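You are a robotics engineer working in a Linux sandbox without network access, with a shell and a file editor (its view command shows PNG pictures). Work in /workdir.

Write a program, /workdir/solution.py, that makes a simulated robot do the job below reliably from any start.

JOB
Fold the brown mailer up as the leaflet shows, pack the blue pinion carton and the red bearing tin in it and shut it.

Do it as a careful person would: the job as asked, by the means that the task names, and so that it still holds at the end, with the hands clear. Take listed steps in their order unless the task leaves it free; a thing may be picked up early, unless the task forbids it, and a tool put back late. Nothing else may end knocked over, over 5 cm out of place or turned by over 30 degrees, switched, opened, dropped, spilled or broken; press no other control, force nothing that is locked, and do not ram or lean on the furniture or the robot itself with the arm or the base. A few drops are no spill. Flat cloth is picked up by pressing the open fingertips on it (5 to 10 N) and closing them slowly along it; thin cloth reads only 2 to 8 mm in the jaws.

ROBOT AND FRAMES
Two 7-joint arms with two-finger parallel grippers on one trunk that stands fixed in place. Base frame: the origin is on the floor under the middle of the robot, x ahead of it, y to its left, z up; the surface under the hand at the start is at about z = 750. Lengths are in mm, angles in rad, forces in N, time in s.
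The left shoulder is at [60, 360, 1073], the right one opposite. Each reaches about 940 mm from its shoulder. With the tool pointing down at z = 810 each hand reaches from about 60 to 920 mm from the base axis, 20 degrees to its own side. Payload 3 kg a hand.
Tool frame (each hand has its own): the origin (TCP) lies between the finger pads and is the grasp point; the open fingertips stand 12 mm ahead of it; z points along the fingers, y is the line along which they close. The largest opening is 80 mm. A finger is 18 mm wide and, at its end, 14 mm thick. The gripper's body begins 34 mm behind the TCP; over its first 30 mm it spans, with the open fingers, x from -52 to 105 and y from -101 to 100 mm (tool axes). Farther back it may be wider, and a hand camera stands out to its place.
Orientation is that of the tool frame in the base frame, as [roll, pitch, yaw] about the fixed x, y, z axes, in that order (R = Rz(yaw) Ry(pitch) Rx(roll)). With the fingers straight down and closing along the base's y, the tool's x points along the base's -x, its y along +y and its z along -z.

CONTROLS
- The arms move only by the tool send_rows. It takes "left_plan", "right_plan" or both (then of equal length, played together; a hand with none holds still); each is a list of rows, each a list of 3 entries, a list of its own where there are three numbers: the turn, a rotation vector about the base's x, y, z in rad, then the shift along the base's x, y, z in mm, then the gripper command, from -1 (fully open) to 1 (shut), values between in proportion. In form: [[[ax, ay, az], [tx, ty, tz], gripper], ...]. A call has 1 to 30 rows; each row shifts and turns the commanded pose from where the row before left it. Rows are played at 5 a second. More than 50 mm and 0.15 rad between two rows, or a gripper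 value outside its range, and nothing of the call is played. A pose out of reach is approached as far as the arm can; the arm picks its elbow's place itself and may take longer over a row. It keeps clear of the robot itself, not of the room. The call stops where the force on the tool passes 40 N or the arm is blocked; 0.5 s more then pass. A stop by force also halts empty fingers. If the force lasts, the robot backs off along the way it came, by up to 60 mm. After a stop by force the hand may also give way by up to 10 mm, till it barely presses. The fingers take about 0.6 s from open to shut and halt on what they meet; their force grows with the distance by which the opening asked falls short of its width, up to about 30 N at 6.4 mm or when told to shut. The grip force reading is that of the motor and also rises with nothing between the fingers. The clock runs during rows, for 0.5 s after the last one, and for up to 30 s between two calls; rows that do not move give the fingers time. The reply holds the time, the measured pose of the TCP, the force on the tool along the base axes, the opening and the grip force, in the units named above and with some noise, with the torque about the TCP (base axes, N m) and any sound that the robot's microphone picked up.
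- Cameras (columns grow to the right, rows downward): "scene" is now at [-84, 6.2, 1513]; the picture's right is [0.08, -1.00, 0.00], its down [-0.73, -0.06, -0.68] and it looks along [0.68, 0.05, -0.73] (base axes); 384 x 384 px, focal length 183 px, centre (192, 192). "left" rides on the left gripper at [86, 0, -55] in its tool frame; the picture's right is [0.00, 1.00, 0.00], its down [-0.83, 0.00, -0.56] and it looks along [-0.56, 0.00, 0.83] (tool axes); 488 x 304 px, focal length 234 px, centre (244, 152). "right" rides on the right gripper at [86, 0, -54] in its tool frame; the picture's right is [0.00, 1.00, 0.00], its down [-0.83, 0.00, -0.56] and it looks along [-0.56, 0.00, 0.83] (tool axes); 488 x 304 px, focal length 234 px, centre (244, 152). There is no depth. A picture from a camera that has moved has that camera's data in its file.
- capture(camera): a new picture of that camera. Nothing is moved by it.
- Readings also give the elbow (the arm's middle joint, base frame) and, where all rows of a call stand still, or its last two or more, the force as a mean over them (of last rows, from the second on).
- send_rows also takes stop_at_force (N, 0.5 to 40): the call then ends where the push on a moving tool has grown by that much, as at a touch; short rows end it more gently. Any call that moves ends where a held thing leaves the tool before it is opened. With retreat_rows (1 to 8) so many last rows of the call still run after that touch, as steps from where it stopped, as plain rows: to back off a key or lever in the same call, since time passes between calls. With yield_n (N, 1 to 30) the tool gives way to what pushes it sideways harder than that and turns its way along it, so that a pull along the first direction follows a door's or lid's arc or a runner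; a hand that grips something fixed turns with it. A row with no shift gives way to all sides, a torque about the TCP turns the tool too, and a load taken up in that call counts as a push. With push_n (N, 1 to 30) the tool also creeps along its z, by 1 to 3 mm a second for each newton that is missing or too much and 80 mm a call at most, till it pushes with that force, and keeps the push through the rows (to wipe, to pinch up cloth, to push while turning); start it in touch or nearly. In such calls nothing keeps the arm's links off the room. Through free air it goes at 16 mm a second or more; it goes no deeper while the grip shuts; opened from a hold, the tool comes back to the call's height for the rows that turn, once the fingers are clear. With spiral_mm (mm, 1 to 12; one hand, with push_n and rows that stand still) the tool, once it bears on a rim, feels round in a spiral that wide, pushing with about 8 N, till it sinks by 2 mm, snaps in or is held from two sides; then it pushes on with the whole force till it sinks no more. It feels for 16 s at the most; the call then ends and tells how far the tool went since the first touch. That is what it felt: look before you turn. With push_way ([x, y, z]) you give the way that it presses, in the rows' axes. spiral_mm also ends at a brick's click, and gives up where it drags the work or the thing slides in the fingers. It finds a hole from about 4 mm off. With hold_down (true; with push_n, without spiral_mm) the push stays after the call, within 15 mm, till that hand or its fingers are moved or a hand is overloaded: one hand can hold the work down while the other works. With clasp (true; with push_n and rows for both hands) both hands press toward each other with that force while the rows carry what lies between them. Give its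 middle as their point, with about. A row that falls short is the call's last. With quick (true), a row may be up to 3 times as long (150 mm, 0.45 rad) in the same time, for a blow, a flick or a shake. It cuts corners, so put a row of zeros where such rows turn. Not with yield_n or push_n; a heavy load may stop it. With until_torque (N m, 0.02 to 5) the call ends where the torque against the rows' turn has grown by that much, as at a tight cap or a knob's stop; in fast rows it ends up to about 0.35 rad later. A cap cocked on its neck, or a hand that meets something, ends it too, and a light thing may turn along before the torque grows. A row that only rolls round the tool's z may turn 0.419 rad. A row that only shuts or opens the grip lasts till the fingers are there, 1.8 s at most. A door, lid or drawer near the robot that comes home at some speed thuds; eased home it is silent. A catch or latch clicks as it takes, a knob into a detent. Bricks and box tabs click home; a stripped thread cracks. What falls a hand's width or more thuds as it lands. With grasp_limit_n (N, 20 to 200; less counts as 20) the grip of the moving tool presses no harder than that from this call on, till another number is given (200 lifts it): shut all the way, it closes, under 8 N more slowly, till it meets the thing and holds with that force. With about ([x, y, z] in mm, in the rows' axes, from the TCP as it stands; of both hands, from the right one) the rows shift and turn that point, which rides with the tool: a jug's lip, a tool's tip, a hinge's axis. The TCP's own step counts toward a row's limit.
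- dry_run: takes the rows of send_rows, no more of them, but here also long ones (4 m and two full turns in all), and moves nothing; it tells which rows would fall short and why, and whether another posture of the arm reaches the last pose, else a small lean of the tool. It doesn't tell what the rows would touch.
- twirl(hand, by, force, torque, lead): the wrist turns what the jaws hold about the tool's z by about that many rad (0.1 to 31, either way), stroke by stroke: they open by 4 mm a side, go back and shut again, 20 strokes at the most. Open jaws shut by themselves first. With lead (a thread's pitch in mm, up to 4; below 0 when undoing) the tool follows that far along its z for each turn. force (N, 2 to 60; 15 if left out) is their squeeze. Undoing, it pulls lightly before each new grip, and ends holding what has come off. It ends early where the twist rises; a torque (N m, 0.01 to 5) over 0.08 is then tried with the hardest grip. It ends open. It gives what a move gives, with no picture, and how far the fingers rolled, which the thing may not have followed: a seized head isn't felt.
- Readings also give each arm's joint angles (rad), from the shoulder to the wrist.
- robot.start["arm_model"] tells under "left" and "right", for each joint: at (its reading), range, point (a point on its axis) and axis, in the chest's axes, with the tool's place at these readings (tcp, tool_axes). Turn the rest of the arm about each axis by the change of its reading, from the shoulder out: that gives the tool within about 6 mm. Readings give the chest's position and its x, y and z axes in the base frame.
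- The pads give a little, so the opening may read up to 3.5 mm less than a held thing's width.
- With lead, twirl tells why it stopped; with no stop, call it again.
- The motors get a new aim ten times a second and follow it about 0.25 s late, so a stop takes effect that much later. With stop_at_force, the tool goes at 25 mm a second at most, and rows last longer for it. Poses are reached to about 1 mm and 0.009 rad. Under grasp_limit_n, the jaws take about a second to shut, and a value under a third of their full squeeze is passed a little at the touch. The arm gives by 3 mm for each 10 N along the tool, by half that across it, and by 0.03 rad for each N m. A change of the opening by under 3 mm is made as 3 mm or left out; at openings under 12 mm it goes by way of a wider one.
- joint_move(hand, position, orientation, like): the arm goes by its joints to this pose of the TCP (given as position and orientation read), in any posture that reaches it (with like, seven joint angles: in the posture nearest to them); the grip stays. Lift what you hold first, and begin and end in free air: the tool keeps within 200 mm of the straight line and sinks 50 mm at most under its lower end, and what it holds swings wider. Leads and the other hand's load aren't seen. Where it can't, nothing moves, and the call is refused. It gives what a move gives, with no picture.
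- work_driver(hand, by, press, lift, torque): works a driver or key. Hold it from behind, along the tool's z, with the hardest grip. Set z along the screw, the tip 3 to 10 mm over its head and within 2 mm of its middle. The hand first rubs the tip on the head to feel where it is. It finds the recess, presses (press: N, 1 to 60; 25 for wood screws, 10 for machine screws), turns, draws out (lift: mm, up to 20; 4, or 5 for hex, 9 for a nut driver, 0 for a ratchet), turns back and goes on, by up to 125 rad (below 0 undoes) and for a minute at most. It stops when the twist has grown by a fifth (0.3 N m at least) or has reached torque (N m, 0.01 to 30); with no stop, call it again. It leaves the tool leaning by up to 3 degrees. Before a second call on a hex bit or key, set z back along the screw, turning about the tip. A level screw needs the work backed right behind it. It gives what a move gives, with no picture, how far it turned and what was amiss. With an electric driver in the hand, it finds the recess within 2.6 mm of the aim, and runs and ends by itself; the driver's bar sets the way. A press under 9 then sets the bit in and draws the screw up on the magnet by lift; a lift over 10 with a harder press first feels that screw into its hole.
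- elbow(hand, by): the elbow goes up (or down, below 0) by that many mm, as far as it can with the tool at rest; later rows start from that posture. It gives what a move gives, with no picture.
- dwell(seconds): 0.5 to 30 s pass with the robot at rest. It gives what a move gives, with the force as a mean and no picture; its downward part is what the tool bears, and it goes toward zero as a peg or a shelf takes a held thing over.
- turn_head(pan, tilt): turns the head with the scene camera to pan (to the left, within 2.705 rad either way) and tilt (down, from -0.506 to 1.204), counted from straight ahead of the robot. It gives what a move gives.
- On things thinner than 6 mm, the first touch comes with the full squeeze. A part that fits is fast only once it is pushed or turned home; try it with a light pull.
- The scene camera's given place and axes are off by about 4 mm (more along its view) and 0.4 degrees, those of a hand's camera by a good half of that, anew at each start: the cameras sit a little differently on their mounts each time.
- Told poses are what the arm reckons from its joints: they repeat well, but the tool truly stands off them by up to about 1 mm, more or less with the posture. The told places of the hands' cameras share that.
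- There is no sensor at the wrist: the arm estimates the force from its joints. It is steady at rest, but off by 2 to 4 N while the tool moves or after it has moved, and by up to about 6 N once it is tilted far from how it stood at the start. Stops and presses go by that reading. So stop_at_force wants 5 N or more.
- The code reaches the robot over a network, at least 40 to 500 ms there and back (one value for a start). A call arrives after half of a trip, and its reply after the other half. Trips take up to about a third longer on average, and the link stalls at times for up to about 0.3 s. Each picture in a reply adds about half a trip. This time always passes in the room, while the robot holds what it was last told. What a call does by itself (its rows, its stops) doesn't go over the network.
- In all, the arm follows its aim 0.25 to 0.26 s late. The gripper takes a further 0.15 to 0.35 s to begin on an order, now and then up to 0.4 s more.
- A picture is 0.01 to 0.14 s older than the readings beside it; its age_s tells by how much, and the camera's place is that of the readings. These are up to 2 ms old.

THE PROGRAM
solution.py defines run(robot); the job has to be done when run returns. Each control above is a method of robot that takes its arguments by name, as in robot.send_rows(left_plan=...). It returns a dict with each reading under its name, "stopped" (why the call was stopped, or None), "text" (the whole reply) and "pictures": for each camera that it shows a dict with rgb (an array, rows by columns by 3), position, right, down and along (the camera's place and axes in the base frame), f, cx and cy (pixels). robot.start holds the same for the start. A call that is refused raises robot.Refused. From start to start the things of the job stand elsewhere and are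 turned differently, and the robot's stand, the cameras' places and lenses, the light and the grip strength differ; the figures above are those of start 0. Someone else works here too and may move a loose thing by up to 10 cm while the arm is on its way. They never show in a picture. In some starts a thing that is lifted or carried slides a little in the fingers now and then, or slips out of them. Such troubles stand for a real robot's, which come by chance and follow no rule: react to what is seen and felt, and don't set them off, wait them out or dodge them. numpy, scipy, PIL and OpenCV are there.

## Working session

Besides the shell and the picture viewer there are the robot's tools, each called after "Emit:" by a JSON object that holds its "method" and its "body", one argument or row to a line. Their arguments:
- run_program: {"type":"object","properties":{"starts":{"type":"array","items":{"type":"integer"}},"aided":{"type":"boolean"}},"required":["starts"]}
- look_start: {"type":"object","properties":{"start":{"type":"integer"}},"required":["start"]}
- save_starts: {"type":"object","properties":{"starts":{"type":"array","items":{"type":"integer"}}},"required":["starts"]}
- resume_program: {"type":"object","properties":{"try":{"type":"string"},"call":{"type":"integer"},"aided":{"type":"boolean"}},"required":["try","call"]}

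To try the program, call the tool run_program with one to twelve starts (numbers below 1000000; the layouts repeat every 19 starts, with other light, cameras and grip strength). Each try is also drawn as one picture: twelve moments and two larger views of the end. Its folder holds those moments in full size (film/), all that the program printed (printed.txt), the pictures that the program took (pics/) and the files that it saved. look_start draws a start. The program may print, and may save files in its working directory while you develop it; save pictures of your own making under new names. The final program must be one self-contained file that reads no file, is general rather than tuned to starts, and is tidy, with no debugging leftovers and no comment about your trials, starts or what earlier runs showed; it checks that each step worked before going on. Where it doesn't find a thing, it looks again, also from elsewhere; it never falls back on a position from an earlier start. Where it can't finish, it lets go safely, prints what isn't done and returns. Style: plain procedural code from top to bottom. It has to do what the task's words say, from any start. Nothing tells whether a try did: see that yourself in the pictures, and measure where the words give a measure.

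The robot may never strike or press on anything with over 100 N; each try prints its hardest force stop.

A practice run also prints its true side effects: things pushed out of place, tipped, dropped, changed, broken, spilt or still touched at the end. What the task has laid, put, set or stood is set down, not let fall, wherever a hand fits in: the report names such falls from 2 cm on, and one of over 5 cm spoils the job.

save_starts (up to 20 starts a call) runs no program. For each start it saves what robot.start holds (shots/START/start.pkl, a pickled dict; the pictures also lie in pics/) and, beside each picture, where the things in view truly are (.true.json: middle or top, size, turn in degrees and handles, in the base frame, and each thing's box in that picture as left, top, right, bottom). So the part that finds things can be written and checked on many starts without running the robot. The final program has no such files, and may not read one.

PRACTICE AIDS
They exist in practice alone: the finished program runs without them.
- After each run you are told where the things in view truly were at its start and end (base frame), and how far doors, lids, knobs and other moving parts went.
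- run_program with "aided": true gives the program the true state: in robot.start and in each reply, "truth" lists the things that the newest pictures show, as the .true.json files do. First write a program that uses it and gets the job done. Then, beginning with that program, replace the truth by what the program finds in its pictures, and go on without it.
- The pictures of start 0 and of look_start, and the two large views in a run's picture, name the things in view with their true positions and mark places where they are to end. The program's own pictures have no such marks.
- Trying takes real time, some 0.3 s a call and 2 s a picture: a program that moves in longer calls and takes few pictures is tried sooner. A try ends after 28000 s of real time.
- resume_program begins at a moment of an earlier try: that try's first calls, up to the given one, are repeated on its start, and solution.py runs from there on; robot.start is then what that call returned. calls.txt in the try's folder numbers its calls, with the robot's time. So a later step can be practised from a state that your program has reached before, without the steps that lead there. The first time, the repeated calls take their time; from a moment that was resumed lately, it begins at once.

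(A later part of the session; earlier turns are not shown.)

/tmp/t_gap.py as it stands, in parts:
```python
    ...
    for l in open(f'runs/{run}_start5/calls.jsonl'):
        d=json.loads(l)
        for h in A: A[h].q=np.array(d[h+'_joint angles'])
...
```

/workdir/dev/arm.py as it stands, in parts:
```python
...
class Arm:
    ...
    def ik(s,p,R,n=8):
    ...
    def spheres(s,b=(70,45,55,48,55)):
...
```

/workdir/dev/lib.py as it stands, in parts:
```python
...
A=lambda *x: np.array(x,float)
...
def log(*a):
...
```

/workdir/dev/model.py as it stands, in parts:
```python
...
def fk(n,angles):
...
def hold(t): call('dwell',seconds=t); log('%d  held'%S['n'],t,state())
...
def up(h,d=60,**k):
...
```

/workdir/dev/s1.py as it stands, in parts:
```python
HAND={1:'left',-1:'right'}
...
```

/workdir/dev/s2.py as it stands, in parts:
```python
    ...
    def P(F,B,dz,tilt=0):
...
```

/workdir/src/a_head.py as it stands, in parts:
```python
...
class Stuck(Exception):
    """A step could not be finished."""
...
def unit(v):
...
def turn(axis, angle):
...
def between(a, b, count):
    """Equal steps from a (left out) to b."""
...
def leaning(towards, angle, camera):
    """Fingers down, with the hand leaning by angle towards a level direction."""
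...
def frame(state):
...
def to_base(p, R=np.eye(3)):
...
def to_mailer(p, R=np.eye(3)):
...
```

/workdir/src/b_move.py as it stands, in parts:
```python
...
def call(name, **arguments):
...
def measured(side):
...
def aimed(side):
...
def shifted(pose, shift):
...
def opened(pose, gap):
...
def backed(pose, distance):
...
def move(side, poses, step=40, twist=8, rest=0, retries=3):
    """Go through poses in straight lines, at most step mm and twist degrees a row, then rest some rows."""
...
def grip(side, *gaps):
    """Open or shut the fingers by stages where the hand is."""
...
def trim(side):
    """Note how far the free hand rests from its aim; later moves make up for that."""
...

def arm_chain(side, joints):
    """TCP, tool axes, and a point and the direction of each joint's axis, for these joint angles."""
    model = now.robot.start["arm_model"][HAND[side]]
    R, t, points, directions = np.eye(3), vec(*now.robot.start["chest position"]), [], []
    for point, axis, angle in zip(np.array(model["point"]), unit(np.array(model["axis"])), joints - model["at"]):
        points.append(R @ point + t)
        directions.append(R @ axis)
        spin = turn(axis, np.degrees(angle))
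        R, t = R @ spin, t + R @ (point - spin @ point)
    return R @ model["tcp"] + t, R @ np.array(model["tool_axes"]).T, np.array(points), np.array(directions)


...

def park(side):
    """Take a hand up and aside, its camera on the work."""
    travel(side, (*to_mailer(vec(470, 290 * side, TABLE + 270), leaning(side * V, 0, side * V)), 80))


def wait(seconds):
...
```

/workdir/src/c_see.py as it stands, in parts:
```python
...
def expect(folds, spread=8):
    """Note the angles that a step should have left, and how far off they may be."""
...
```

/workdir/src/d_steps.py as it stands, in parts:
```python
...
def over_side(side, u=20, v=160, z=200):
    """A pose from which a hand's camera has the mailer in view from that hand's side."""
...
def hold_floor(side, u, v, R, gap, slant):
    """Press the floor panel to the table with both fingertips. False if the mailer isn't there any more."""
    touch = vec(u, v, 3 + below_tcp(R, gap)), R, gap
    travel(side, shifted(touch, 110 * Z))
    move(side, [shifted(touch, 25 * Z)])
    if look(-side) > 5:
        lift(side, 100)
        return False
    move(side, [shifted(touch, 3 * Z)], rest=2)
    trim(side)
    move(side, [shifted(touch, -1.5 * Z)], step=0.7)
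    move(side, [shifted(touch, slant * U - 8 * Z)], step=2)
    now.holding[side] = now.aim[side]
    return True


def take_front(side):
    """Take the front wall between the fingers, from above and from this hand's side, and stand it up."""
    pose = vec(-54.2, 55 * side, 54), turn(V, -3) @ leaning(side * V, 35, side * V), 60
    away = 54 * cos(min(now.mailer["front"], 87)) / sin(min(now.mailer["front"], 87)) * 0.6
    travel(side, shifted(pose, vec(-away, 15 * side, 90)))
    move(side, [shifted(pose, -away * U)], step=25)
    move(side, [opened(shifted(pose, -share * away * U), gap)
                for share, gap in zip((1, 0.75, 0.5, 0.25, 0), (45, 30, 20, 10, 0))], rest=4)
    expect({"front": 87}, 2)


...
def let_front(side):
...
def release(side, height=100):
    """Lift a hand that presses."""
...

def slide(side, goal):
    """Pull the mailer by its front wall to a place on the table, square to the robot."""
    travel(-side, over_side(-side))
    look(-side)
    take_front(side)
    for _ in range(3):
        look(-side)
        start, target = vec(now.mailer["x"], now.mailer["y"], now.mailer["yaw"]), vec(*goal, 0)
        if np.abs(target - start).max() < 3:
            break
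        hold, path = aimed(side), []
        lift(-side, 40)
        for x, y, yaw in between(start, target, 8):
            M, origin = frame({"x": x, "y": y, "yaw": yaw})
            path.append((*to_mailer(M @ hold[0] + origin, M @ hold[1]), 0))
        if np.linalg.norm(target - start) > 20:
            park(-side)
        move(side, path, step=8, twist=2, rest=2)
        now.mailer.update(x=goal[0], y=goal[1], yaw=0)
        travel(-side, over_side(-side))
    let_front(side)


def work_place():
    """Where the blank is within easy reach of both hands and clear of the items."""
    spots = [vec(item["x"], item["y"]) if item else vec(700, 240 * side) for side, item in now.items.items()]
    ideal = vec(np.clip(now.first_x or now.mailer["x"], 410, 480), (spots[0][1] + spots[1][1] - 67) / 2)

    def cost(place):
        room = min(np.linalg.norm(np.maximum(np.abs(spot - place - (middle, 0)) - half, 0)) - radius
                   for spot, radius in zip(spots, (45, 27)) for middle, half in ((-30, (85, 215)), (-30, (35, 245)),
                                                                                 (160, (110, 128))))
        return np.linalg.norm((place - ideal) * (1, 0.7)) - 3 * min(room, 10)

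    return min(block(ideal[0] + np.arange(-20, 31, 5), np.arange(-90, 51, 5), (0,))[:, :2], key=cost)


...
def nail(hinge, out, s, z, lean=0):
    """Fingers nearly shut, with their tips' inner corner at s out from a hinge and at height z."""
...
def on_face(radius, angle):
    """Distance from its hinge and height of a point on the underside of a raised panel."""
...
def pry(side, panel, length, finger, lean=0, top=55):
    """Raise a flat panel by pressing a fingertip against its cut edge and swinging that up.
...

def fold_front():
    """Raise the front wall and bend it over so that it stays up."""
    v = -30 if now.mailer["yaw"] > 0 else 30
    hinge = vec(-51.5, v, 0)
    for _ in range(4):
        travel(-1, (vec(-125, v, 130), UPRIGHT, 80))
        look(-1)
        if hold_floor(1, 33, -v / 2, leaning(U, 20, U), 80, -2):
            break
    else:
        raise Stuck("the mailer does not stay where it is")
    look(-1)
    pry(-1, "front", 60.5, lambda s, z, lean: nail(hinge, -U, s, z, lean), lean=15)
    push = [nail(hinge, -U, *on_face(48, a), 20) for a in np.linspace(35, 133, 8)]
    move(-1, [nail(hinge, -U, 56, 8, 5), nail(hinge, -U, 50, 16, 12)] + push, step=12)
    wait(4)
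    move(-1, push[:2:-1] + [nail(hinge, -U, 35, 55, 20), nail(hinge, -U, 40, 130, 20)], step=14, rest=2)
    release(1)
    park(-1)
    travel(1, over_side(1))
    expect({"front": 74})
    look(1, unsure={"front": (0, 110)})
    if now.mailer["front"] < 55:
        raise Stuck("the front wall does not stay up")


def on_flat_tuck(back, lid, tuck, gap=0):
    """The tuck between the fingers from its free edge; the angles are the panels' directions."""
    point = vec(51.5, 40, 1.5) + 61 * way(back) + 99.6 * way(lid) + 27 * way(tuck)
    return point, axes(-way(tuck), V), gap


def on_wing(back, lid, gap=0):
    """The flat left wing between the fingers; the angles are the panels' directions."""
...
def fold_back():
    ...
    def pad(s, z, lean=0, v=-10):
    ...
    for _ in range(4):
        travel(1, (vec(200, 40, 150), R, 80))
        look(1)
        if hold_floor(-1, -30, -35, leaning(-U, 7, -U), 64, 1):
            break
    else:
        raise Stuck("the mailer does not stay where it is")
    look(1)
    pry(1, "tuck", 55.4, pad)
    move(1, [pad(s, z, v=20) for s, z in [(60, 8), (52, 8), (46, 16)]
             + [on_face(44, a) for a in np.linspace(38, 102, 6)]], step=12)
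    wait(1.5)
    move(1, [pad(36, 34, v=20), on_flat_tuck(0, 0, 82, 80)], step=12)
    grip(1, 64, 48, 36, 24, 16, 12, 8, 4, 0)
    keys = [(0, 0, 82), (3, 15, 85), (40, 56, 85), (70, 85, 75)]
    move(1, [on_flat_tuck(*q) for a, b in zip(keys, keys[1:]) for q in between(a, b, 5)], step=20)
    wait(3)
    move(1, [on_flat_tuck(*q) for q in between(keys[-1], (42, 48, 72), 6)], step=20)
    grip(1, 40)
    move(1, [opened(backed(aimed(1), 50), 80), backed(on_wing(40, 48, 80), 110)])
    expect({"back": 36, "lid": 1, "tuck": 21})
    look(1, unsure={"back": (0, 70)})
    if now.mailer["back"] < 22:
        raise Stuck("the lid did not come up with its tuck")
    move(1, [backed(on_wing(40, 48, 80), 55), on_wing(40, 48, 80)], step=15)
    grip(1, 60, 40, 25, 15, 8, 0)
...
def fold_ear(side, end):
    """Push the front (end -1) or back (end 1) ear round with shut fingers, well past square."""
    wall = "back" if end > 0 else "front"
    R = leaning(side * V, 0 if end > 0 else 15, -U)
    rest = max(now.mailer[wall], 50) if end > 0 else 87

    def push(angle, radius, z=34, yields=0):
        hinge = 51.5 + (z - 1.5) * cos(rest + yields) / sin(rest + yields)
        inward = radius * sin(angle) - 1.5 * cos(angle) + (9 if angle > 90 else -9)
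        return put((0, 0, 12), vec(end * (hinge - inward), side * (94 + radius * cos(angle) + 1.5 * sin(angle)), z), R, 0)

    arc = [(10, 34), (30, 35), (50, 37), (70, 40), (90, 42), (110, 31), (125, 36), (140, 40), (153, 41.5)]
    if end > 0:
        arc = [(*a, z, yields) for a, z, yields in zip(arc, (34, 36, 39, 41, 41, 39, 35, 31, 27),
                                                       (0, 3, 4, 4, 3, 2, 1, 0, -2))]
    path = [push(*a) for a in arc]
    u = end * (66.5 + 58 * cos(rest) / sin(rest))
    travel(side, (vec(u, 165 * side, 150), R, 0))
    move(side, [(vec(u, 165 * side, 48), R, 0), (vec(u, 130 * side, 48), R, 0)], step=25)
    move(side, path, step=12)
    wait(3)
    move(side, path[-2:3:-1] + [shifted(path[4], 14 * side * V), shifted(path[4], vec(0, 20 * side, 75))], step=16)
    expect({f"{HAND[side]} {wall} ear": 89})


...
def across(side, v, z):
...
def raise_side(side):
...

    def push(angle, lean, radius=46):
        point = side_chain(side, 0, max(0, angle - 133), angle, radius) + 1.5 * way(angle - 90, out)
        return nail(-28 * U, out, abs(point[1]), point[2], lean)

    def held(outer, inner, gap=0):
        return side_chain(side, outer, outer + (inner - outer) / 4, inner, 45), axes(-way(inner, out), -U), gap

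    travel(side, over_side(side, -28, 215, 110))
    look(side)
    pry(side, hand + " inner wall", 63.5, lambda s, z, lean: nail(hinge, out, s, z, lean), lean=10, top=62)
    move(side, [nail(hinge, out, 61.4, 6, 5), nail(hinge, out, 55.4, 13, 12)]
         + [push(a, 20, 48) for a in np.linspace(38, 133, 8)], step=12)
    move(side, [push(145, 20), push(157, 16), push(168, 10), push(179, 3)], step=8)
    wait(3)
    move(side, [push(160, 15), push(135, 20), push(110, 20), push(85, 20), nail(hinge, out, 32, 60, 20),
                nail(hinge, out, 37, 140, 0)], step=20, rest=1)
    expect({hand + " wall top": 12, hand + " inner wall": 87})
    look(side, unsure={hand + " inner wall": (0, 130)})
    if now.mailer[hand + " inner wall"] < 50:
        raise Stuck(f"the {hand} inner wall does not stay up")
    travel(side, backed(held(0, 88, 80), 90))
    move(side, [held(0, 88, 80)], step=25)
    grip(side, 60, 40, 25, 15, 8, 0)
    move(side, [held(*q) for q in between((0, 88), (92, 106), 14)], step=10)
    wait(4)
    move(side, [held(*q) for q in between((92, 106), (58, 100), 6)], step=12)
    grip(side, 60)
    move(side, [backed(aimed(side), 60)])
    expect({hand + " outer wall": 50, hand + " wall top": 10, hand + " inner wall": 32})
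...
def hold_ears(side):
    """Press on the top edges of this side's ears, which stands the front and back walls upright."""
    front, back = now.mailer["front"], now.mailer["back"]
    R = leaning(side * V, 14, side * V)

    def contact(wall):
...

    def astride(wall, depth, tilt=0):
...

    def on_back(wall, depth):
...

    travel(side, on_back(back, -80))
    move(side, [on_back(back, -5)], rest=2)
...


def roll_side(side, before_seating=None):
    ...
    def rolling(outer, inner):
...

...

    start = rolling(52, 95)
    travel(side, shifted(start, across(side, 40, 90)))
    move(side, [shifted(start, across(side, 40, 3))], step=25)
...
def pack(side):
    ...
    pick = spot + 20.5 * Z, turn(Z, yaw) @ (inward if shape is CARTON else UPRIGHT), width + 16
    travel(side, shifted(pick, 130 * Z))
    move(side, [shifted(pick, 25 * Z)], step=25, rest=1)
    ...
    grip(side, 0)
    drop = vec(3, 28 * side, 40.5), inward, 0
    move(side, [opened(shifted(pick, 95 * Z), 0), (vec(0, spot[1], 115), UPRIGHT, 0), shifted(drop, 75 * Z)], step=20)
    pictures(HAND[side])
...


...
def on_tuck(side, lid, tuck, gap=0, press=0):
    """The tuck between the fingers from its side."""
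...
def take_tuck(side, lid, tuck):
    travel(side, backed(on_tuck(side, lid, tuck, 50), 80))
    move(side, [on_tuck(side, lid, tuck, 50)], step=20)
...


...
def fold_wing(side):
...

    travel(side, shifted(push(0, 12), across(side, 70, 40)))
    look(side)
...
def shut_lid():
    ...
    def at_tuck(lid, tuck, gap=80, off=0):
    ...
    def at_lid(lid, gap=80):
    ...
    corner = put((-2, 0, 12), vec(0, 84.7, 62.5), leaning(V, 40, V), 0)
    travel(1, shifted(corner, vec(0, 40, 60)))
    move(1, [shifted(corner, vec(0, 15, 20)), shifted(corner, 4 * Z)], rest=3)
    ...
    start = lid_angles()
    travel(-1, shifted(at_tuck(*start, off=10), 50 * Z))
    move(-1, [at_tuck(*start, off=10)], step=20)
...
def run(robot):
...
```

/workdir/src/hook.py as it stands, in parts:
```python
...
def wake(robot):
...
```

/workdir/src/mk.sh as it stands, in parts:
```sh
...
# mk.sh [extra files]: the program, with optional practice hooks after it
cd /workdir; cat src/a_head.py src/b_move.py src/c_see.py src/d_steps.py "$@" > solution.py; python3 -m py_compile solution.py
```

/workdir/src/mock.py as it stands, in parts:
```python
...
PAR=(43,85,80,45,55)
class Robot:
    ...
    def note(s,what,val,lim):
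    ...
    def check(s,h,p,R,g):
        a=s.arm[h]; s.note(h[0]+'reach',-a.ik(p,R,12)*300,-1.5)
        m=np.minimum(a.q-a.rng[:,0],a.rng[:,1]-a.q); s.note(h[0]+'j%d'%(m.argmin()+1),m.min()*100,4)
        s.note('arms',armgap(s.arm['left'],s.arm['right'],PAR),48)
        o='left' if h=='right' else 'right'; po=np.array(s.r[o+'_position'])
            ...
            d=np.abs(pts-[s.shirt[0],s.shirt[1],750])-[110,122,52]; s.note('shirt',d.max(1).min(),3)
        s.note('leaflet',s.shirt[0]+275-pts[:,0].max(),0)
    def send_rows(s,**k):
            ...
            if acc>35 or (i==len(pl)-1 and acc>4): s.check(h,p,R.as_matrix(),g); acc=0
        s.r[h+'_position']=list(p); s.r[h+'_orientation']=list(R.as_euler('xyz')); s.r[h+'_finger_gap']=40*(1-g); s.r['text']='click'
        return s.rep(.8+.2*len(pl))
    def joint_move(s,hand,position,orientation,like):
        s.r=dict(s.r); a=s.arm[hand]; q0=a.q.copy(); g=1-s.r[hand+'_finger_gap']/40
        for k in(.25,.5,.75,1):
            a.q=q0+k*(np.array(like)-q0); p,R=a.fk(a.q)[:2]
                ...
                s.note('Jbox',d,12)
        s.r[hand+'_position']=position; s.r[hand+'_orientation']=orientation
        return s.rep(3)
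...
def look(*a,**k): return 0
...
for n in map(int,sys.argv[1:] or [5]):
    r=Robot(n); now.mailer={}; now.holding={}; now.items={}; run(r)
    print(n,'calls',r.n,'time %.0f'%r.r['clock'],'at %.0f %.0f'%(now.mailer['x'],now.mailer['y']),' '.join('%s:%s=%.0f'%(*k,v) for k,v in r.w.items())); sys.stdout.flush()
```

```bash
cd /workdir; sed -i "s/^        d=json.loads(l)/        d=json.loads(l)\n        if 'left_joint angles' not in d: continue/" /tmp/t_gap.py; python3 /tmp/t_gap.py 022 027 030 033 034 037 039; grep -m1 capture runs/039_start5/calls.jsonl | cut -c1-300
```

```text
022 42up:47
    (np.float64(47.227424150336645), 43, 'held', [-0.2, 0.5, 0.8, 1.9, -0.2, 1.1, -0.9], [1.5, 0.6, -0.6, 2.4, 0.9, 0.2, 0.2])
027 
030 
033 15up:47
    (np.float64(47.463565537526534), 15, 'up', [0.9, 0.2, -0.2, 2.5, 0.1, 0.5, 0.5], [2.4, -0.8, -2.0, 2.5, -1.2, 0.5, -0.2])
034 27outer:23 36roll:23 38let:25
    (np.float64(23.01182756452596), 27, 'outer', [0.7, 0.3, 0.0, 2.5, 1.9, 0.4, -2.7], [0.3, 0.2, 0.4, 2.3, -0.4, 0.8, 1.1])
037 80shut!!:40 82shut!!:40 84take!!:39 86down:40 88down:40 90down:40 92up:36 94up:38
    (np.float64(35.56046547865543), 93, 'held', [0.3, 0.3, 0.4, 2.5, 0.9, 0.2, -1.8], [0.6, -0.0, 0.1, 2.4, -0.3, 0.6, -0.6])
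039 
{"n": 21, "name": "capture", "kw": {"camera": "right"}}
```

```bash
cd /workdir; cat > /tmp/t_pair.py <<'EOF'
src=open('/workdir/src/mock.py').read()
src=src.replace("        s.note('arms',armgap(s.arm['left'],s.arm['right'],PAR),48)","""        gg=armgap(s.arm['left'],s.arm['right'],PAR); w0=dict(s.w); s.note('arms',gg,48)
        if w0!=s.w:
            k=[k for k in s.w if w0.get(k)!=s.w[k]][0]; X,Y=[np.vstack(s.arm[q].spheres(PAR)) for q in('left','right')]
            d=np.linalg.norm(X[:,None,:3]-Y[None,:,:3],axis=2)-X[:,None,3]-Y[None,:,3]; d[-3:,-3:]=999; i,j=np.unravel_index(d.argmin(),d.shape)
            INFO[k[0]]='%.0f L%d %s R%d %s qL%s qR%s'%(gg,i,to_mailer(X[i,:3])[0].round(),j,to_mailer(Y[j,:3])[0].round(),s.arm['left'].q.round(1),s.arm['right'].q.round(1))""")
INFO={}
exec(src)
for k,v in INFO.items(): print(k,v)
a=r.arm['left']; print(a.rng.T.round(2)); print(a.P.round()); print(a.A.round(2))
EOF
python3 /tmp/t_pair.py 5 | tail -n +3
```

```text
hold_floor 10 L2 [ -7. 103. 357.] R9 [-125.   30.  345.] qL[ 0.7  0.6  0.   1.9  0.3  0.9 -2.7] qR[1.  0.1 0.  2.5 0.  0.5 1.1]
pry 15 L2 [ -5. 100. 327.] R9 [-126.   30.  286.] qL[ 0.7  0.7  0.   1.9  0.3  0.8 -2.7] qR[ 1.   0.3  0.   2.5 -0.   0.4  1.1]
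fold_front -4 L6 [ 27.  22. 231.] R7 [-78.  30. 173.] qL[ 0.7  0.7  0.   1.9  0.3  0.8 -2.7] qR[ 1.5  0.5 -0.6  2.4 -0.4  0.1  1.4]
release 38 L6 [ 27.  23. 243.] R11 [-128.   30.  204.] qL[ 0.7  0.7  0.   1.9  0.3  0.9 -2.7] qR[ 1.9  0.1 -0.9  2.6 -0.6  0.4  1.6]
park -10 L6 [ 29.  26. 342.] R8 [-74. -23. 327.] qL[ 0.7  0.5  0.   2.   0.2  1.  -2.7] qR[ 1.5  0.  -0.7  2.6 -0.4  0.5  0.8]
fold_ear -2 L6 [-104.  109.  266.] R0 [-99. -54. 262.] qL[ 0.7  0.3  0.   2.5  1.9  0.4 -2.7] qR[ 0.8  0.3 -0.   2.5  1.1  0.2 -0.2]
raise_side -2 L9 [  0.   9. 319.] R0 [-67. -93. 279.] qL[ 0.9  0.2 -0.1  2.3 -0.3  0.8  0.9] qR[ 0.8  0.3 -0.   2.5  1.9  0.4 -2.7]
roll_side 12 L6 [-106.  109.  267.] R0 [-98. -68. 252.] qL[ 0.7  0.3  0.   2.5  1.9  0.4 -2.7] qR[ 1.   0.4 -0.3  2.5  0.3  0.3  0.4]
[[-2.86 -1.73 -2.86  0.1  -2.86 -0.58 -3.65]
 [ 2.86  1.73  2.86  3.04  2.86  3.12  2.08]]
[[  60.  360. 1073.]
 [  60.  360. 1073.]
 [  40.  364. 1388.]
 [ 119.  341. 1394.]
 [ 447.  248. 1198.]
 [ 447.  248. 1198.]
 [ 532.  224. 1092.]]
[[ 0.    0.   -1.  ]
 [ 0.2   0.98  0.  ]
 [ 0.06 -0.01 -1.  ]
 [ 0.28  0.96  0.01]
 [-0.72  0.2   0.67]
 [ 0.27  0.96 -0.  ]
 [-0.    0.    1.  ]]
```

```bash
cd /workdir; cat > /tmp/t_post.py <<'EOF'
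import sys; sys.argv=sys.argv[:1]
exec(open('/workdir/src/mock.py').read().split('for n in map(int')[0])
r=Robot(5); wake(r); now.mailer={'x':440,'y':-35,'yaw':0}
def sols(side,pose):
    p,R=to_base(*pose[:2]); low, high = np.array(now.robot.start["arm_model"][HAND[side]]["range"]).T; fr=vec(1,1,0,1,1,1,1); out={}
    for q3 in (-1.5,-1,-.5,0,.5,1,1.5):
      for q5,q6 in ((0,.8),(1.5,.3),(-1.5,.3),(0,-.3),(1.5,-.3),(-1.5,-.3)):
        for roll in (-2.8,-.8,1.2):
            q=vec(.8-q3,.4,q3,2.3,q5,q6,roll)
            for _ in range(40):
                t,Q,P,X=arm_chain(side,q); e=np.r_[(p-t)/300,Rotation.from_matrix(R@Q.T).as_rotvec()]
                J=np.vstack([np.cross(X,t-P).T/300,X.T])*fr
                q=np.clip(q+np.clip(J.T@np.linalg.solve(J@J.T+1e-4*np.eye(6),e),-.3,.3),low+.03,high-.03)
                if abs(e).max()<1e-3: out[tuple(q.round(1))]=(P[3].round(),to_mailer(P[4])[0].round()); break
    for k,v in out.items(): print('  ',np.array(k),'elbow',v[0],'wrist',v[1])
for side in (1,-1):
    print('holder',side); sols(side,(vec(-54.2, 55 * side, 54), turn(V, -3) @ leaning(side * V, 35, side * V)))
print('floor L'); sols(1,(vec(33,15,15),leaning(U,20,U)))
print(r.arm['right'].rng.T.round(2),r.arm['right'].A[:3].round(2))
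EOF
python3 /tmp/t_post.py
```

```text
holder 1
   [ 1.8  0.6 -1.   2.5  2.   0.8 -2.4] elbow [  74.  138. 1312.] wrist [-124.  120.  258.]
   [ 1.3  0.4 -0.5  2.5  1.9  0.5 -2.5] elbow [ 144.  195. 1342.] wrist [-115.  114.  262.]
   [ 0.8  0.3  0.   2.5  1.9  0.4 -2.6] elbow [ 184.  230. 1345.] wrist [-109.  111.  265.]
   [ 0.3  0.4  0.5  2.4  1.9  0.2 -2.7] elbow [ 224.  267. 1339.] wrist [-101.  108.  268.]
   [-0.1  0.6  0.5  2.6 -0.9 -0.4 -0.4] elbow [ 300.  335. 1293.] wrist [-92. 241. 175.]
   [-0.7  1.1  1.   2.4 -1.9  0.2  0.3] elbow [ 336.  489. 1191.] wrist [-34. 242. 177.]
   [-0.4  0.7  1.   2.7  0.2 -0.3 -1.4] elbow [ 315.  383. 1276.] wrist [-149.  185.  211.]
holder -1
   [ 1.7  0.5 -1.   2.6  1.9  0.8 -2.6] elbow [ 108. -175. 1338.] wrist [-113. -113.  263.]
   [ 1.2  0.3 -0.5  2.6  1.9  0.6 -2.7] elbow [ 158. -230. 1356.] wrist [-106. -110.  266.]
   [ 0.7  0.3  0.   2.6  1.9  0.5 -2.7] elbow [ 185. -263. 1359.] wrist [-102. -108.  267.]
   [ 0.2  0.3  0.5  2.6  1.8  0.3 -2.8] elbow [ 212. -296. 1355.] wrist [ -98. -107.  269.]
   [-0.3  0.6  0.5  2.7 -1.1 -0.4 -0.3] elbow [ 296. -387. 1297.] wrist [ -90. -242.  174.]
   [-0.4  0.5  1.   2.5  1.9  0.1 -2.9] elbow [ 261. -361. 1331.] wrist [ -83. -103.  272.]
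   [-0.6  0.7  1.   2.8 -0.  -0.3 -1.4] elbow [ 295. -443. 1284.] wrist [-148. -189.  208.]
   [-0.9  1.1  1.   2.6 -1.8  0.2  0.1] elbow [ 295. -553. 1191.] wrist [ -55. -246.  173.]
floor L
   [ 1.6  1.1 -1.   1.8  1.1  1.3 -3.1] elbow [ 131.   62. 1186.] wrist [ 21.  16. 240.]
   [ 1.2  0.8 -0.5  1.9  0.7  1.  -2.9] elbow [ 203.  128. 1253.] wrist [ 23.  34. 239.]
   [ 0.7  0.7  0.   1.9  0.3  0.8 -2.7] elbow [ 260.  193. 1270.] wrist [ 30.  54. 236.]
   [ 0.2  0.8  0.5  1.9 -0.2  0.8 -2.4] elbow [ 315.  267. 1254.] wrist [ 44.  76. 231.]
   [-0.2  1.1  1.   1.9 -0.8  1.  -2. ] elbow [ 370.  365. 1177.] wrist [ 70.  95. 222.]
[[-2.86 -1.73 -2.86  0.1  -2.86 -0.58 -3.65]
 [ 2.86  1.73  2.86  3.04  2.86  3.12  2.08]] [[ 0.    0.    1.  ]
 [-0.07  1.    0.  ]
 [ 0.09  0.01  1.  ]]
```

```bash
cd /workdir; python3 - <<'EOF'
s=open('src/b_move.py').read()
i=s.index('def arm_chain');j=s.index('def park')
s=s[:i]+'''def arm(side, joints):
    """The arm at these joint angles: TCP, tool axes, and a point and the direction of each joint's axis."""
    model = now.robot.start["arm_model"][HAND[side]]
    R, t, points, directions = np.eye(3), vec(*now.robot.start["chest position"]), [], []
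    for point, axis, angle in zip(np.array(model["point"]), unit(np.array(model["axis"])), joints - model["at"]):
        points.append(R @ point + t)
        directions.append(R @ axis)
        spin = turn(axis, np.degrees(angle))
        R, t = R @ spin, t + R @ (point - spin @ point)
    return R @ model["tcp"] + t, R @ np.array(model["tool_axes"]).T, np.array(points), np.array(directions)


def joints_now(side):
    return vec(*now.reading[HAND[side] + "_joint angles"])


def joint_range(side):
    return np.array(now.robot.start["arm_model"][HAND[side]]["range"]).T


def solve_arm(side, joints, p, R, swivel=1.0):
    """Joint angles near these that reach a pose, or None. With swivel 0 the upper arm keeps its twist."""
    freedom = vec(1, 1, swivel, 1, 1, 1, 1)
    for _ in range(25):
        tcp, tool, points, directions = arm(side, joints)
        miss = np.r_[(p - tcp) / 300, cv2.Rodrigues(R @ tool.T)[0][:, 0]]
        if np.abs(miss).max() < 2e-3:
            return joints
        J = np.vstack([np.cross(directions, tcp - points).T / 300, directions.T]) * freedom
        step = J.T @ np.linalg.solve(J @ J.T + 1e-4 * np.eye(6), miss)
        joints = np.clip(joints + step / max(1, np.abs(step).max() / 0.4), *joint_range(side))
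    return None


def arm_balls(side, joints):
    """Balls (x, y, z, radius) that enclose the forearm, the wrist and the back of the hand."""
    tcp, tool, points, directions = arm(side, joints)
    wrist, back = points[4], directions[4] * np.sign((points[3] - points[4]) @ directions[4])
    return np.array([(*(wrist + 43 * directions[5] + k * back), 85) for k in (0, 60, 120)]
                    + [(*(wrist + 260 * back), 60), (*points[3], 65), (*wrist, 80)]
                    + [(*(tcp - k * tool[:, 2]), 45) for k in (135, 175, 215)])


def strain(side, joints):
    """How bad a posture is: near its limits, near the other arm or over its side, or with the elbow far out."""
    low, high = joint_range(side)
    own, other = arm_balls(side, joints), arm_balls(-side, joints_now(-side))
    room = (np.linalg.norm(own[:, None, :3] - other[:, :3], axis=2) - own[:, 3:] - other[:, 3]).min()
    elbow, wrist = side * own[4, 1], side * own[5, 1]
    return (60 * (np.maximum(0, 0.3 - np.minimum(joints - low, high - joints)) ** 2).sum()
            + max(0, 90 - room) ** 2 / 300 + max(0, elbow - (400 if side > 0 else 480)) ** 2 / 200
            - wrist / 80 + 0.5 * abs(joints[4]))


def posture(side, poses):
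    """The best joint angles for the first of some poses in the base frame, given that the others follow."""
    choices = []
    for swivel in (0, 0.4, 0.7, 1, 1.3):
        for roll in (-2.6, -0.8, 1):
            first = joints = solve_arm(side, vec(0.6 - swivel, 0.5, swivel, 2.3, 0, 0.6, roll), *poses[0], swivel=0)
            if first is None:
                continue
            worst, spin = strain(side, first), 0.3 * np.abs(first - joints_now(side)).max()
            for p, R in poses[1:]:
                before, joints = joints, solve_arm(side, joints, p, R)
                if joints is None:
                    worst += 100
                    break
                worst, spin = max(worst, strain(side, joints)), spin + 0.7 * abs(joints[4] - before[4])
            choices.append((worst + spin, first.tolist()))
    if not choices:
        raise Stuck(f"the {HAND[side]} hand cannot reach where it has to work")
    return min(choices)[1]


def travel(side, pose, *ahead):
    """Go through free air to a pose, in a posture that suits the poses ahead."""
    poses = [to_base(p, R) for p, R, _ in (pose, *ahead)]
    p, R = poses[0]
    now.trim[side] = np.zeros(3)
    try:
        reply = call("joint_move", hand=HAND[side], position=p.tolist(), like=posture(side, poses),
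                     orientation=Rotation.from_matrix(R).as_euler("xyz").tolist())
        now.aim[side] = (*(measured(side) if reply["stopped"] else (p, R)), now.aim[side][2])
    except now.robot.Refused:
        pass
    if now.aim[side][2] != pose[2] or np.linalg.norm(now.aim[side][0] - p) > 0.1:
        move(side, [pose])


'''+s[j:]
open('src/b_move.py','w').write(s)

s=open('src/d_steps.py').read()
def rep(a,b,n=1):
    global s
    assert s.count(a)>=1,a
    s=s.replace(a,b)
rep("travel(side, shifted(touch, 110 * Z))","travel(side, shifted(touch, 110 * Z), touch)")
rep("travel(side, shifted(pose, vec(-away, 15 * side, 90)))","travel(side, shifted(pose, vec(-away, 15 * side, 90)), pose, *ahead)")
rep("def take_front(side):","def take_front(side, *ahead):")
i=s.index('def fold_front');j=s.index('def on_flat_tuck')
s=s[:i]+'''def fold_front():
    """Raise the front wall and bend it over so that it stays up. The hand that is nearer does it."""
    side = -1 if now.mailer["yaw"] > 0 else 1
    hinge = vec(-51.5, 30 * side, 0)
    push = [nail(hinge, -U, *on_face(48, a), 20) for a in np.linspace(35, 133, 8)]
    above = opened(nail(hinge, -U, 70, 110), 80)
    for _ in range(4):
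        travel(side, shifted(above, 50 * side * V))
        look(side)
        if hold_floor(-side, 33, -15 * side, leaning(U, 20, U), 80, -2):
            break
    else:
        raise Stuck("the mailer does not stay where it is")
    travel(side, above, nail(hinge, -U, 65, 0), *push[::3], push[-1])
    look(side)
    pry(side, "front", 60.5, lambda s, z, lean: nail(hinge, -U, s, z, lean), lean=15)
    move(side, [nail(hinge, -U, 56, 8, 5), nail(hinge, -U, 50, 16, 12)] + push, step=12)
    wait(4)
    move(side, push[:2:-1] + [nail(hinge, -U, 35, 55, 20), nail(hinge, -U, 40, 100, 10),
                              shifted(above, vec(0, 160 * side, 50))], step=20)
    park(side)
    release(-side)
    park(-side)
    expect({"front": 74})
    travel(1, over_side(1))
    look(1, unsure={"front": (0, 110)})
    if now.mailer["front"] < 55:
        raise Stuck("the front wall does not stay up")


'''+s[j:]
rep("""    look(1)
    pry(1, "tuck", 55.4, pad)""","""    keys = [(0, 0, 82), (3, 15, 85), (40, 56, 85), (70, 85, 75)]
    travel(1, pad(50, 110), pad(60, 0), *[on_flat_tuck(*q) for q in keys], on_wing(40, 48), on_wing(135, 48))
    look(1)
    pry(1, "tuck", 55.4, pad)""")
rep("""    grip(1, 64, 48, 36, 24, 16, 12, 8, 4, 0)
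    keys = [(0, 0, 82), (3, 15, 85), (40, 56, 85), (70, 85, 75)]
""","""    grip(1, 64, 48, 36, 24, 16, 12, 8, 4, 0)
""")
rep("travel(side, (vec(u, 165 * side, 150), R, 0))","travel(side, (vec(u, 165 * side, 150), R, 0), *path[::4])")
rep("travel(side, over_side(side, -28, 215, 110))","travel(side, over_side(side, -28, 215, 110), nail(hinge, out, 68, 0), push(85, 20), push(133, 20), push(179, 3))")
rep("travel(side, backed(held(0, 88, 80), 90))","travel(side, backed(held(0, 88, 80), 90), held(0, 88), held(92, 106))")
rep("travel(side, on_back(back, -80))","travel(side, on_back(back, -80), astride(89, 6))")
rep("travel(side, shifted(start, across(side, 40, 90)))","travel(side, shifted(start, across(side, 40, 90)), start, *[rolling(90, a) for a in range(138, 263, 31)])")
rep("travel(side, shifted(pick, 130 * Z))","travel(side, shifted(pick, 130 * Z), pick, (vec(0, spot[1], 115), UPRIGHT, 0), drop)")
rep("    drop = vec(3, 28 * side, 40.5), inward, 0\n","")
rep("    travel(side, shifted(pick, 130 * Z)","    drop = vec(3, 28 * side, 40.5), inward, 0\n    travel(side, shifted(pick, 130 * Z)")
rep("travel(side, backed(on_tuck(side, lid, tuck, 50), 80))","travel(side, backed(on_tuck(side, lid, tuck, 50), 80), on_tuck(side, lid, tuck), on_tuck(side, lid, 100),\n           on_tuck(side, 90, 42))")
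rep("travel(side, shifted(push(0, 12), across(side, 70, 40)))","travel(side, shifted(push(0, 12), across(side, 70, 40)), push(90), push(157))")
rep("travel(1, shifted(corner, vec(0, 40, 60)))","travel(1, shifted(corner, vec(0, 40, 60)), corner)")
rep("travel(-1, shifted(at_tuck(*start, off=10), 50 * Z))","travel(-1, shifted(at_tuck(*start, off=10), 50 * Z), at_tuck(138, 112), at_lid(184))")
i=s.index('def slide');j=s.index('def work_place')
s=s[:i]+'''def slide(side, goal):
    """Pull the mailer by its front wall to a place on the table, square to the robot."""
    def course(hold):
        start, path = vec(now.mailer["x"], now.mailer["y"], now.mailer["yaw"]), []
        for x, y, yaw in between(start, vec(*goal, 0), 6):
            M, origin = frame({"x": x, "y": y, "yaw": yaw})
            path.append((*to_mailer(M @ hold[0] + origin, M @ hold[1]), 0))
        return path

    park(-side)
    look(-side)
    take_front(side, *course(on_front(side))[1::2])
    for _ in range(3):
        look(-side)
        if np.abs(vec(now.mailer["x"], now.mailer["y"], now.mailer["yaw"]) - (*goal, 0)).max() < 3:
            break
        move(side, course(aimed(side)), step=8, twist=2, rest=2)
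        now.mailer.update(x=goal[0], y=goal[1], yaw=0)
    let_front(side)


'''+s[j:]
rep('''def take_front(side, *ahead):''','''def on_front(side):
    return vec(-54.2, 55 * side, 54), turn(V, -3) @ leaning(side * V, 35, side * V), 60


def take_front(side, *ahead):''')
rep("    pose = vec(-54.2, 55 * side, 54), turn(V, -3) @ leaning(side * V, 35, side * V), 60\n","    pose = on_front(side)\n")
rep("""    expect({"front": 74})
    travel(1, over_side(1))
    look(1, unsure""","""    expect({"front": 74})
    look(1, -1, unsure""")
open('src/d_steps.py','w').write(s)
s=open('src/mock.py').read()
rep("s.r[h+'_position']=list(p);","s.r[h+'_joint angles']=list(s.arm[h].q); s.r[h+'_position']=list(p);")
rep("s.r[hand+'_position']=position;","s.r[hand+'_joint angles']=list(a.q); s.r[hand+'_position']=position;")
rep("        for k in(.25,.5,.75,1):","        s.note(hand[0]+'Jdev',-np.linalg.norm(a.fk((q0+like)/2)[0]-(np.array(s.r[hand+'_position'])+position)/2),-70)\n        for k in(.25,.5,.75,1):")
rep("s.note(h[0]+'reach',-a.ik(p,R,12)*300,-1.5)","s.note(h[0]+'reach',-a.ik(p,R,20)*300,-1.5)")
rep("s.note('leaflet',s.shirt[0]+275-pts[:,0].max(),0)","s.note('leaflet',s.shirt[0]+275-(pts[:,0]-.25*(pts[:,2]-750)).max(),0)")
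rep("now.items={}; run(r)","now.items={}; print=lambda *a:'Stopped' in a[0] and sys.stdout.write(a[0][:90]); run(r); del print")
open('src/mock.py','w').write(s)
EOF
cat > src/mockall.sh <<'EOF'
cd /workdir; export OMP_NUM_THREADS=1 OPENBLAS_NUM_THREADS=1; (python3 src/mock.py ${1:-0 1 2 3 4 5 6 7 8 9} > /tmp/m1.txt 2>&1 &  python3 src/mock.py ${2:-10 11 12 13 14 15 16 17 18} > /tmp/m2.txt 2>&1; wait); cat /tmp/m1.txt /tmp/m2.txt | sed -E 's/calls [0-9]+ time [0-9]+ //' | cut -c1-420
EOF
chmod +x src/mockall.sh; time src/mockall.sh "0 4 5 7" "9 10 12 15"
```

```text
0 at 410 -60 hold_floor:rJdev=-89 fold_front:arms=35 fold_front:wall=-77 park:wall=-44 park:rJdev=-84 take_front:rJdev=-106 fold_ear:arms=12 raise_side:arms=-9 raise_side:rJdev=-85 roll_side:arms=19 fold_wing:Jbox=10
4 at 456 -35 survey:rJdev=-72 fold_front:arms=44 hold_floor:Jbox=10 fold_ear:arms=33 fold_ears:rJdev=-78 pry:shirt=-2 raise_side:shirt=-5 raise_side:arms=-5 roll_side:shirt=-1 roll_side:arms=30 pack:shirt=-8 fold_wing:Jbox=8
5 at 434 0 hold_floor:rJdev=-105 fold_front:arms=32 fold_front:wall=-68 park:wall=-30 park:rJdev=-104 fold_ear:arms=34 fold_ears:rJdev=-71 raise_side:arms=-2 roll_side:arms=30 fold_wing:Jbox=9 fold_lid_flaps:rJdev=-70
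7 at 410 -35 fold_front:rreach=-119 fold_front:rj4=0 park:rJdev=-209 hold_floor:Jbox=5 fold_ear:arms=17 raise_side:arms=7 roll_side:shirt=-1 raise_side:rJdev=-74 roll_side:arms=23 pack:shirt=0 park:lJdev=-74 fold_wing:Jbox=2
9 at 480 -50 fold_front:arms=27 take_front:rJdev=-108 hold_floor:rJdev=-75 raise_side:arms=2 take_front:Jbox=-1 fold_wing:rJdev=-72
10 at 470 -15 fold_front:arms=30 take_front:rj6=4 take_front:rreach=-47 slide:rreach=-274 slide:rj6=4 hold_floor:rJdev=-122 hold_floor:Jbox=-1 fold_ear:arms=42 fold_ears:rJdev=-92 raise_side:arms=-6 fold_left_side:rJdev=-112 fold_left_side:Jbox=-1 roll_side:arms=28
12 at 439 -30 fold_front:arms=45 park:rJdev=-185 fold_ear:arms=29 pry:shirt=-2 raise_side:shirt=-2 raise_side:arms=8 roll_side:shirt=2 roll_side:arms=28 pack:shirt=-1 let_front:rreach=-42 fold_wing:Jbox=3
15 at 480 50 fold_front:arms=25 pry:arms=48 take_front:rJdev=-172 hold_floor:rJdev=-137 hold_floor:Jbox=-1 raise_side:arms=38 roll_side:arms=29 pack:shirt=2 park:lJdev=-70 fold_wing:wall=26 let_tuck:rreach=-81 fold_lid_flaps:rJdev=-99
real	0m26.960s
user	0m52.164s
sys	0m0.875s
```

```bash
cd /workdir; sed -i '$d' /tmp/t_pair.py; cat >> /tmp/t_pair.py <<'EOF'
EOF
python3 - <<'EOF'
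s=open('/tmp/t_pair.py').read()
s=s.replace('INFO={}','''src=src.replace("        s.r[hand+'_joint angles']=list(a.q);","        J.append((traceback.extract_stack()[-4].name,hand[0],np.round(like,1),a.fk(a.q)[2][3,1].round())); s.r[hand+'_joint angles']=list(a.q);")
J=[];INFO={}''')
s+="\nif len(sys.argv)==2: print(*['%s %s %s e%d'%j for j in J[10:60]],sep='\\n')\n"
open('/tmp/t_pair.py','w').write(s)
EOF
python3 /tmp/t_pair.py 5 | tail -n +2 | sed -E 's/ +/ /g'
```

```text
fold_front 32 L10 [-56. -28. 112.] R0 [ 37. -85. 227.] qL[ 1.5 0.5 -0.6 2.6 -0.3 -0.1 1.1] qR[-0.4 1.1 1.1 2. -0.9 1. -1.9]
fold_ear 34 L6 [-104. 109. 266.] R0 [-118. -89. 252.] qL[ 0.8 0.3 -0. 2.5 1.9 0.4 -2.7] qR[0.2 0.4 0.5 2.6 0.5 0.1 0.2]
raise_side -2 L9 [ 0. 9. 319.] R0 [-67. -93. 279.] qL[ 0.9 0.2 -0.1 2.3 -0.3 0.8 0.9] qR[ 0.8 0.3 -0. 2.5 1.9 0.4 -2.7]
roll_side 30 L6 [-106. 109. 267.] R0 [-97. -86. 252.] qL[ 0.7 0.3 0. 2.5 1.9 0.4 -2.7] qR[ 0.7 0.4 -0.1 2.5 0.1 0.3 0.6]
hold_floor r [-0.6 1. 1.3 2. -0.8 1.2 -1.9] e-439
fold_front l [ 0.9 -0. 0. 2.7 0. 0.4 0.9] e294
park l [ 0.2 -0.3 0. 2.6 -0. 0.9 -1.4] e364
park r [ 0.2 -0.3 0. 2.6 0. 0.9 -1.4] e-364
park l [ 0.2 -0.3 0. 2.6 -0. 0.9 -1.4] e364
take_front r [ 0.8 -0.1 0. 2.7 1.6 0.4 -2.3] e-317
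fold_back l [ 0.2 0.6 0.4 1.7 -0.3 0.9 -0.9] e292
hold_floor r [ 0.8 0.1 0. 2.5 -0.2 0.4 1. ] e-279
fold_back l [ 0.6 0.7 0. 1.5 0. 0.9 -1. ] e219
park r [ 0.2 -0.3 0. 2.6 0. 0.9 -1.4] e-364
fold_back l [ 0.5 -0.1 0. 2.6 0. 0.7 -1.1] e341
take_front l [ 0.8 -0.1 0. 2.7 1.5 0.4 -2.3] e315
fold_ears r [ 0.5 -0.1 0. 2.6 0. 0.7 -1.1] e-341
fold_ear r [-0.4 -0.4 1. 2.8 1. 0.6 -0.3] e-267
fold_ear r [-0.9 0.5 1.3 2.3 -0.8 0.8 0.9] e-457
fold_ears r [ 0.5 -0.1 0. 2.6 0. 0.7 -1.1] e-341
ears_in l [ 0.5 -0.1 0. 2.6 0. 0.7 -1.1] e341
take_front r [ 0.8 -0.1 0. 2.7 1.5 0.4 -2.3] e-315
fold_ears l [ 0.5 -0.1 0. 2.6 0. 0.7 -1.1] e341
fold_ear l [-0.4 -0.4 1. 2.8 1. 0.6 -0.3] e267
fold_ear l [-0. 0.2 0.4 2.4 -0.1 0.6 0.5] e329
fold_ears l [ 0.5 -0.1 0. 2.6 0. 0.7 -1.1] e341
raise_side l [ 0.4 -0. 0. 2.8 -0. 0.4 -1.2] e334
raise_side l [ 0.5 -0. 0. 2.7 0.1 0.5 0.4] e323
raise_side l [ 0.5 -0.1 0. 2.6 0. 0.7 -1.1] e341
fold_left_side r [ 0.5 -0.1 0. 2.6 0. 0.7 -1.1] e-341
hold_ears r [ 0.2 0. 0.4 2.5 0.4 0.5 -1.3] e-311
roll_side l [-0.6 -0.1 0.7 2.7 1.4 1. -1. ] e339
fold_left_side r [ 0.5 -0.1 0. 2.6 0. 0.7 -1.1] e-341
take_front l [ 0.7 -0. 0. 2.7 1.5 0.4 -2.3] e313
raise_side r [ 0. -0.1 0.4 2.8 0.1 0.4 -1.2] e-327
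raise_side r [-0.8 -0.1 1.3 2.7 0.2 0.5 0.3] e-305
raise_side r [ 0.5 -0.1 0. 2.6 0. 0.7 -1.1] e-341
roll_side r [-1.2 -0.2 1.3 2.7 1.4 1.1 -1. ] e-302
fold_right_side l [ 0.5 -0.1 0. 2.6 0. 0.7 -1.1] e341
fold_right_side r [ 0.5 -0.1 0. 2.6 0. 0.7 -1.1] e-341
park r [ 0.2 -0.3 0. 2.6 0. 0.9 -1.4] e-364
pack l [ 0.2 -0. 0. 2.5 -0. 0.6 0.2] e345
pack l [ 0.2 0.1 0. 2.4 -0.1 0.7 0.7] e336
pack l [-0.6 0.4 1.3 2.3 -0.6 0.8 -0.4] e373
park l [ 0.2 -0.3 0. 2.6 -0. 0.9 -1.4] e364
pack r [-1. 0.1 1.3 2.5 -0.1 0.6 0.4] e-356
pack r [ 0.3 0.1 0. 2.4 -0. 0.6 -1.3] e-321
pack r [-0.6 0.4 1.3 2.3 -0.6 0.8 -0.4] e-373
park r [ 0.2 -0.3 0. 2.6 0. 0.9 -1.4] e-364
fold_lid_flaps l [ 0.5 -0.1 0. 2.6 0. 0.7 -1.1] e341
take_front r [ 0.7 -0. 0. 2.7 1.5 0.4 -2.3] e-313
take_tuck l [0.1 0.4 0. 2. 1.2 1.3 1.3] e333
fold_wing r [-1. 0.5 1. 2.3 1.1 0.9 0.7] e-483
take_tuck r [-0.6 -0.4 1. 2.8 2.1 1.1 -0.1] e-263
```

```bash
cd /workdir; python3 - <<'EOF'
import json,numpy as np
for run,ns in (('022',(5,10,15,17,30,39,43,50)),('027',(5,9,14,24,27,32,40,50,58)),('030',(13,18,34,45,52))):
    tags={int(l.split()[0]):l.split()[1] for l in open(f'runs/{run}_start5/log.txt') if l[0].isdigit()}
    for l in open(f'runs/{run}_start5/calls.jsonl'):
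        d=json.loads(l)
        if d['n'] in ns and 'left_elbow' in d: print(run,d['n'],tags[d['n']],*[str(np.round(d[h+'_joint angles'],1)).replace('  ',' ')+' e%d'%d[h+'_elbow'][1] for h in('left','right')])
EOF
```

```text
022 5 above [-0.2 0.9 0.9 2. -0.7 1. -2.1] e355 [-0.4 0.7 1.2 2.6 -1.2 0.7 1.8] e-383
022 10 ready [-0.2 1.  0.9 2. -0.7 1. -2.1] e354 [-0.3 0.8 1.  2.5 -1.4 0.6 1.9] e-364
022 15 fold [-0.2 1.  0.9 2. -0.7 1. -2.1] e354 [ 1.5 0.5 -0.7 2.6 -0.3 -0.  1.3] e-164
022 17 back [-0.2 1.  0.9 2. -0.7 1. -2.1] e354 [ 2.4 0.2 -1.4 2.7 -0.4 0.2 1.5] e-246
022 30 lift [ 0.1 0.9 0.6 1.5 -0.6 0.9 -0.7] e276 [ 1.5 0.6 -0.6 2.4 0.9 0.2 0.2] e-139
022 39 held [ 0.  0.8 0.6 1.8 -0.6 0.8 -0.7] e302 [ 1.5 0.6 -0.6 2.4 0.9 0.2 0.2] e-138
022 43 held [-0.2 0.5 0.8 1.9 -0.2 1.1 -0.9] e333 [ 1.5 0.6 -0.6 2.4 0.9 0.2 0.2] e-138
022 50 held [-0.6 0.8 0.9 2.1 0.2 1. -1.2] e448 [ 1.5 0.6 -0.6 2.4 0.9 0.2 0.2] e-138
027 5 hold [-0.2 0.5 0.9 2.5 1.8 0.1 -2.8] e329 [ 2.6 0.3 -2.  2.7 0.5 0.6 0.2] e-267
027 9 held [-0.2 0.5 0.9 2.5 1.8 0.1 -2.8] e330 [ 2.9 -0.5 -2.4 2.6 -0.9 0.1 1.3] e-367
027 14 held [-0.2 0.5 0.9 2.5 1.8 0.1 -2.8] e330 [ 2.7 -0.8 -2.1 2.3 -1.1 0.7 1.4] e-415
027 24 pre [-1.3 -0.4 2.1 2.7 1.5 0.6 -0.6] e172 [ 2.3 -1.1 -2.1 2.5 -2.  0.3 0.3] e-533
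027 27 held [-1.4 -0.6 2.2 2.4 1.5 0.7 -0.5] e132 [ 2.3 -1.1 -2.1 2.5 -2.  0.3 0.4] e-534
027 32 held [-1.5 -0.8 2.2 2.2 1.1 0.7 -0.1] e96 [ 2.3 -1.1 -2.1 2.5 -2.  0.3 0.3] e-535
027 40 down [-1.9 -0.5 2.5 2.6 1.1 0.3 -2. ] e188 [ 2.3 -1.1 -2.1 2.5 -2.  0.3 0.3] e-535
027 50 fold [-1.9 -0.3 2.4 2.6 1.5 0.5 -2.4] e225 [ 2.3 -1.1 -2.1 2.5 -2.  0.3 0.4] e-536
027 58 held [-1.3 -0.6 2.  2.3 0.4 0.8 0.4] e148 [ 2.3 -1.1 -2.1 2.5 -2.  0.3 0.3] e-534
030 13 held [-1.6 -0.6 2.4 2.5 1.2 0.5 -1.9] e140 [ 2.3 -1.1 -2.1 2.5 -2.  0.3 0.3] e-533
030 18 held [-1.5 -0.4 2.2 2.3 0.2 0.7 0.6] e182 [ 2.3 -1.1 -2.1 2.5 -2.  0.3 0.3] e-536
030 34 ears [-1.5 0.2 1.9 2.6 -0.3 0.6 0.7] e395 [ 2.4 -0.8 -2.  2.5 -1.2 0.5 -0.2] e-483
030 45 roll [ 0.1 0.3 0.5 2.4 -0.5 0.5 1. ] e305 [ 2.3 -0.8 -2.  2.5 -1.2 0.5 -0.2] e-484
030 52 repin [ 0.1 0.3 0.5 2.4 -0.5 0.4 0.9] e305 [ 2.4 -0.8 -2.  2.5 -1.3 0.5 -0.1] e-482
```

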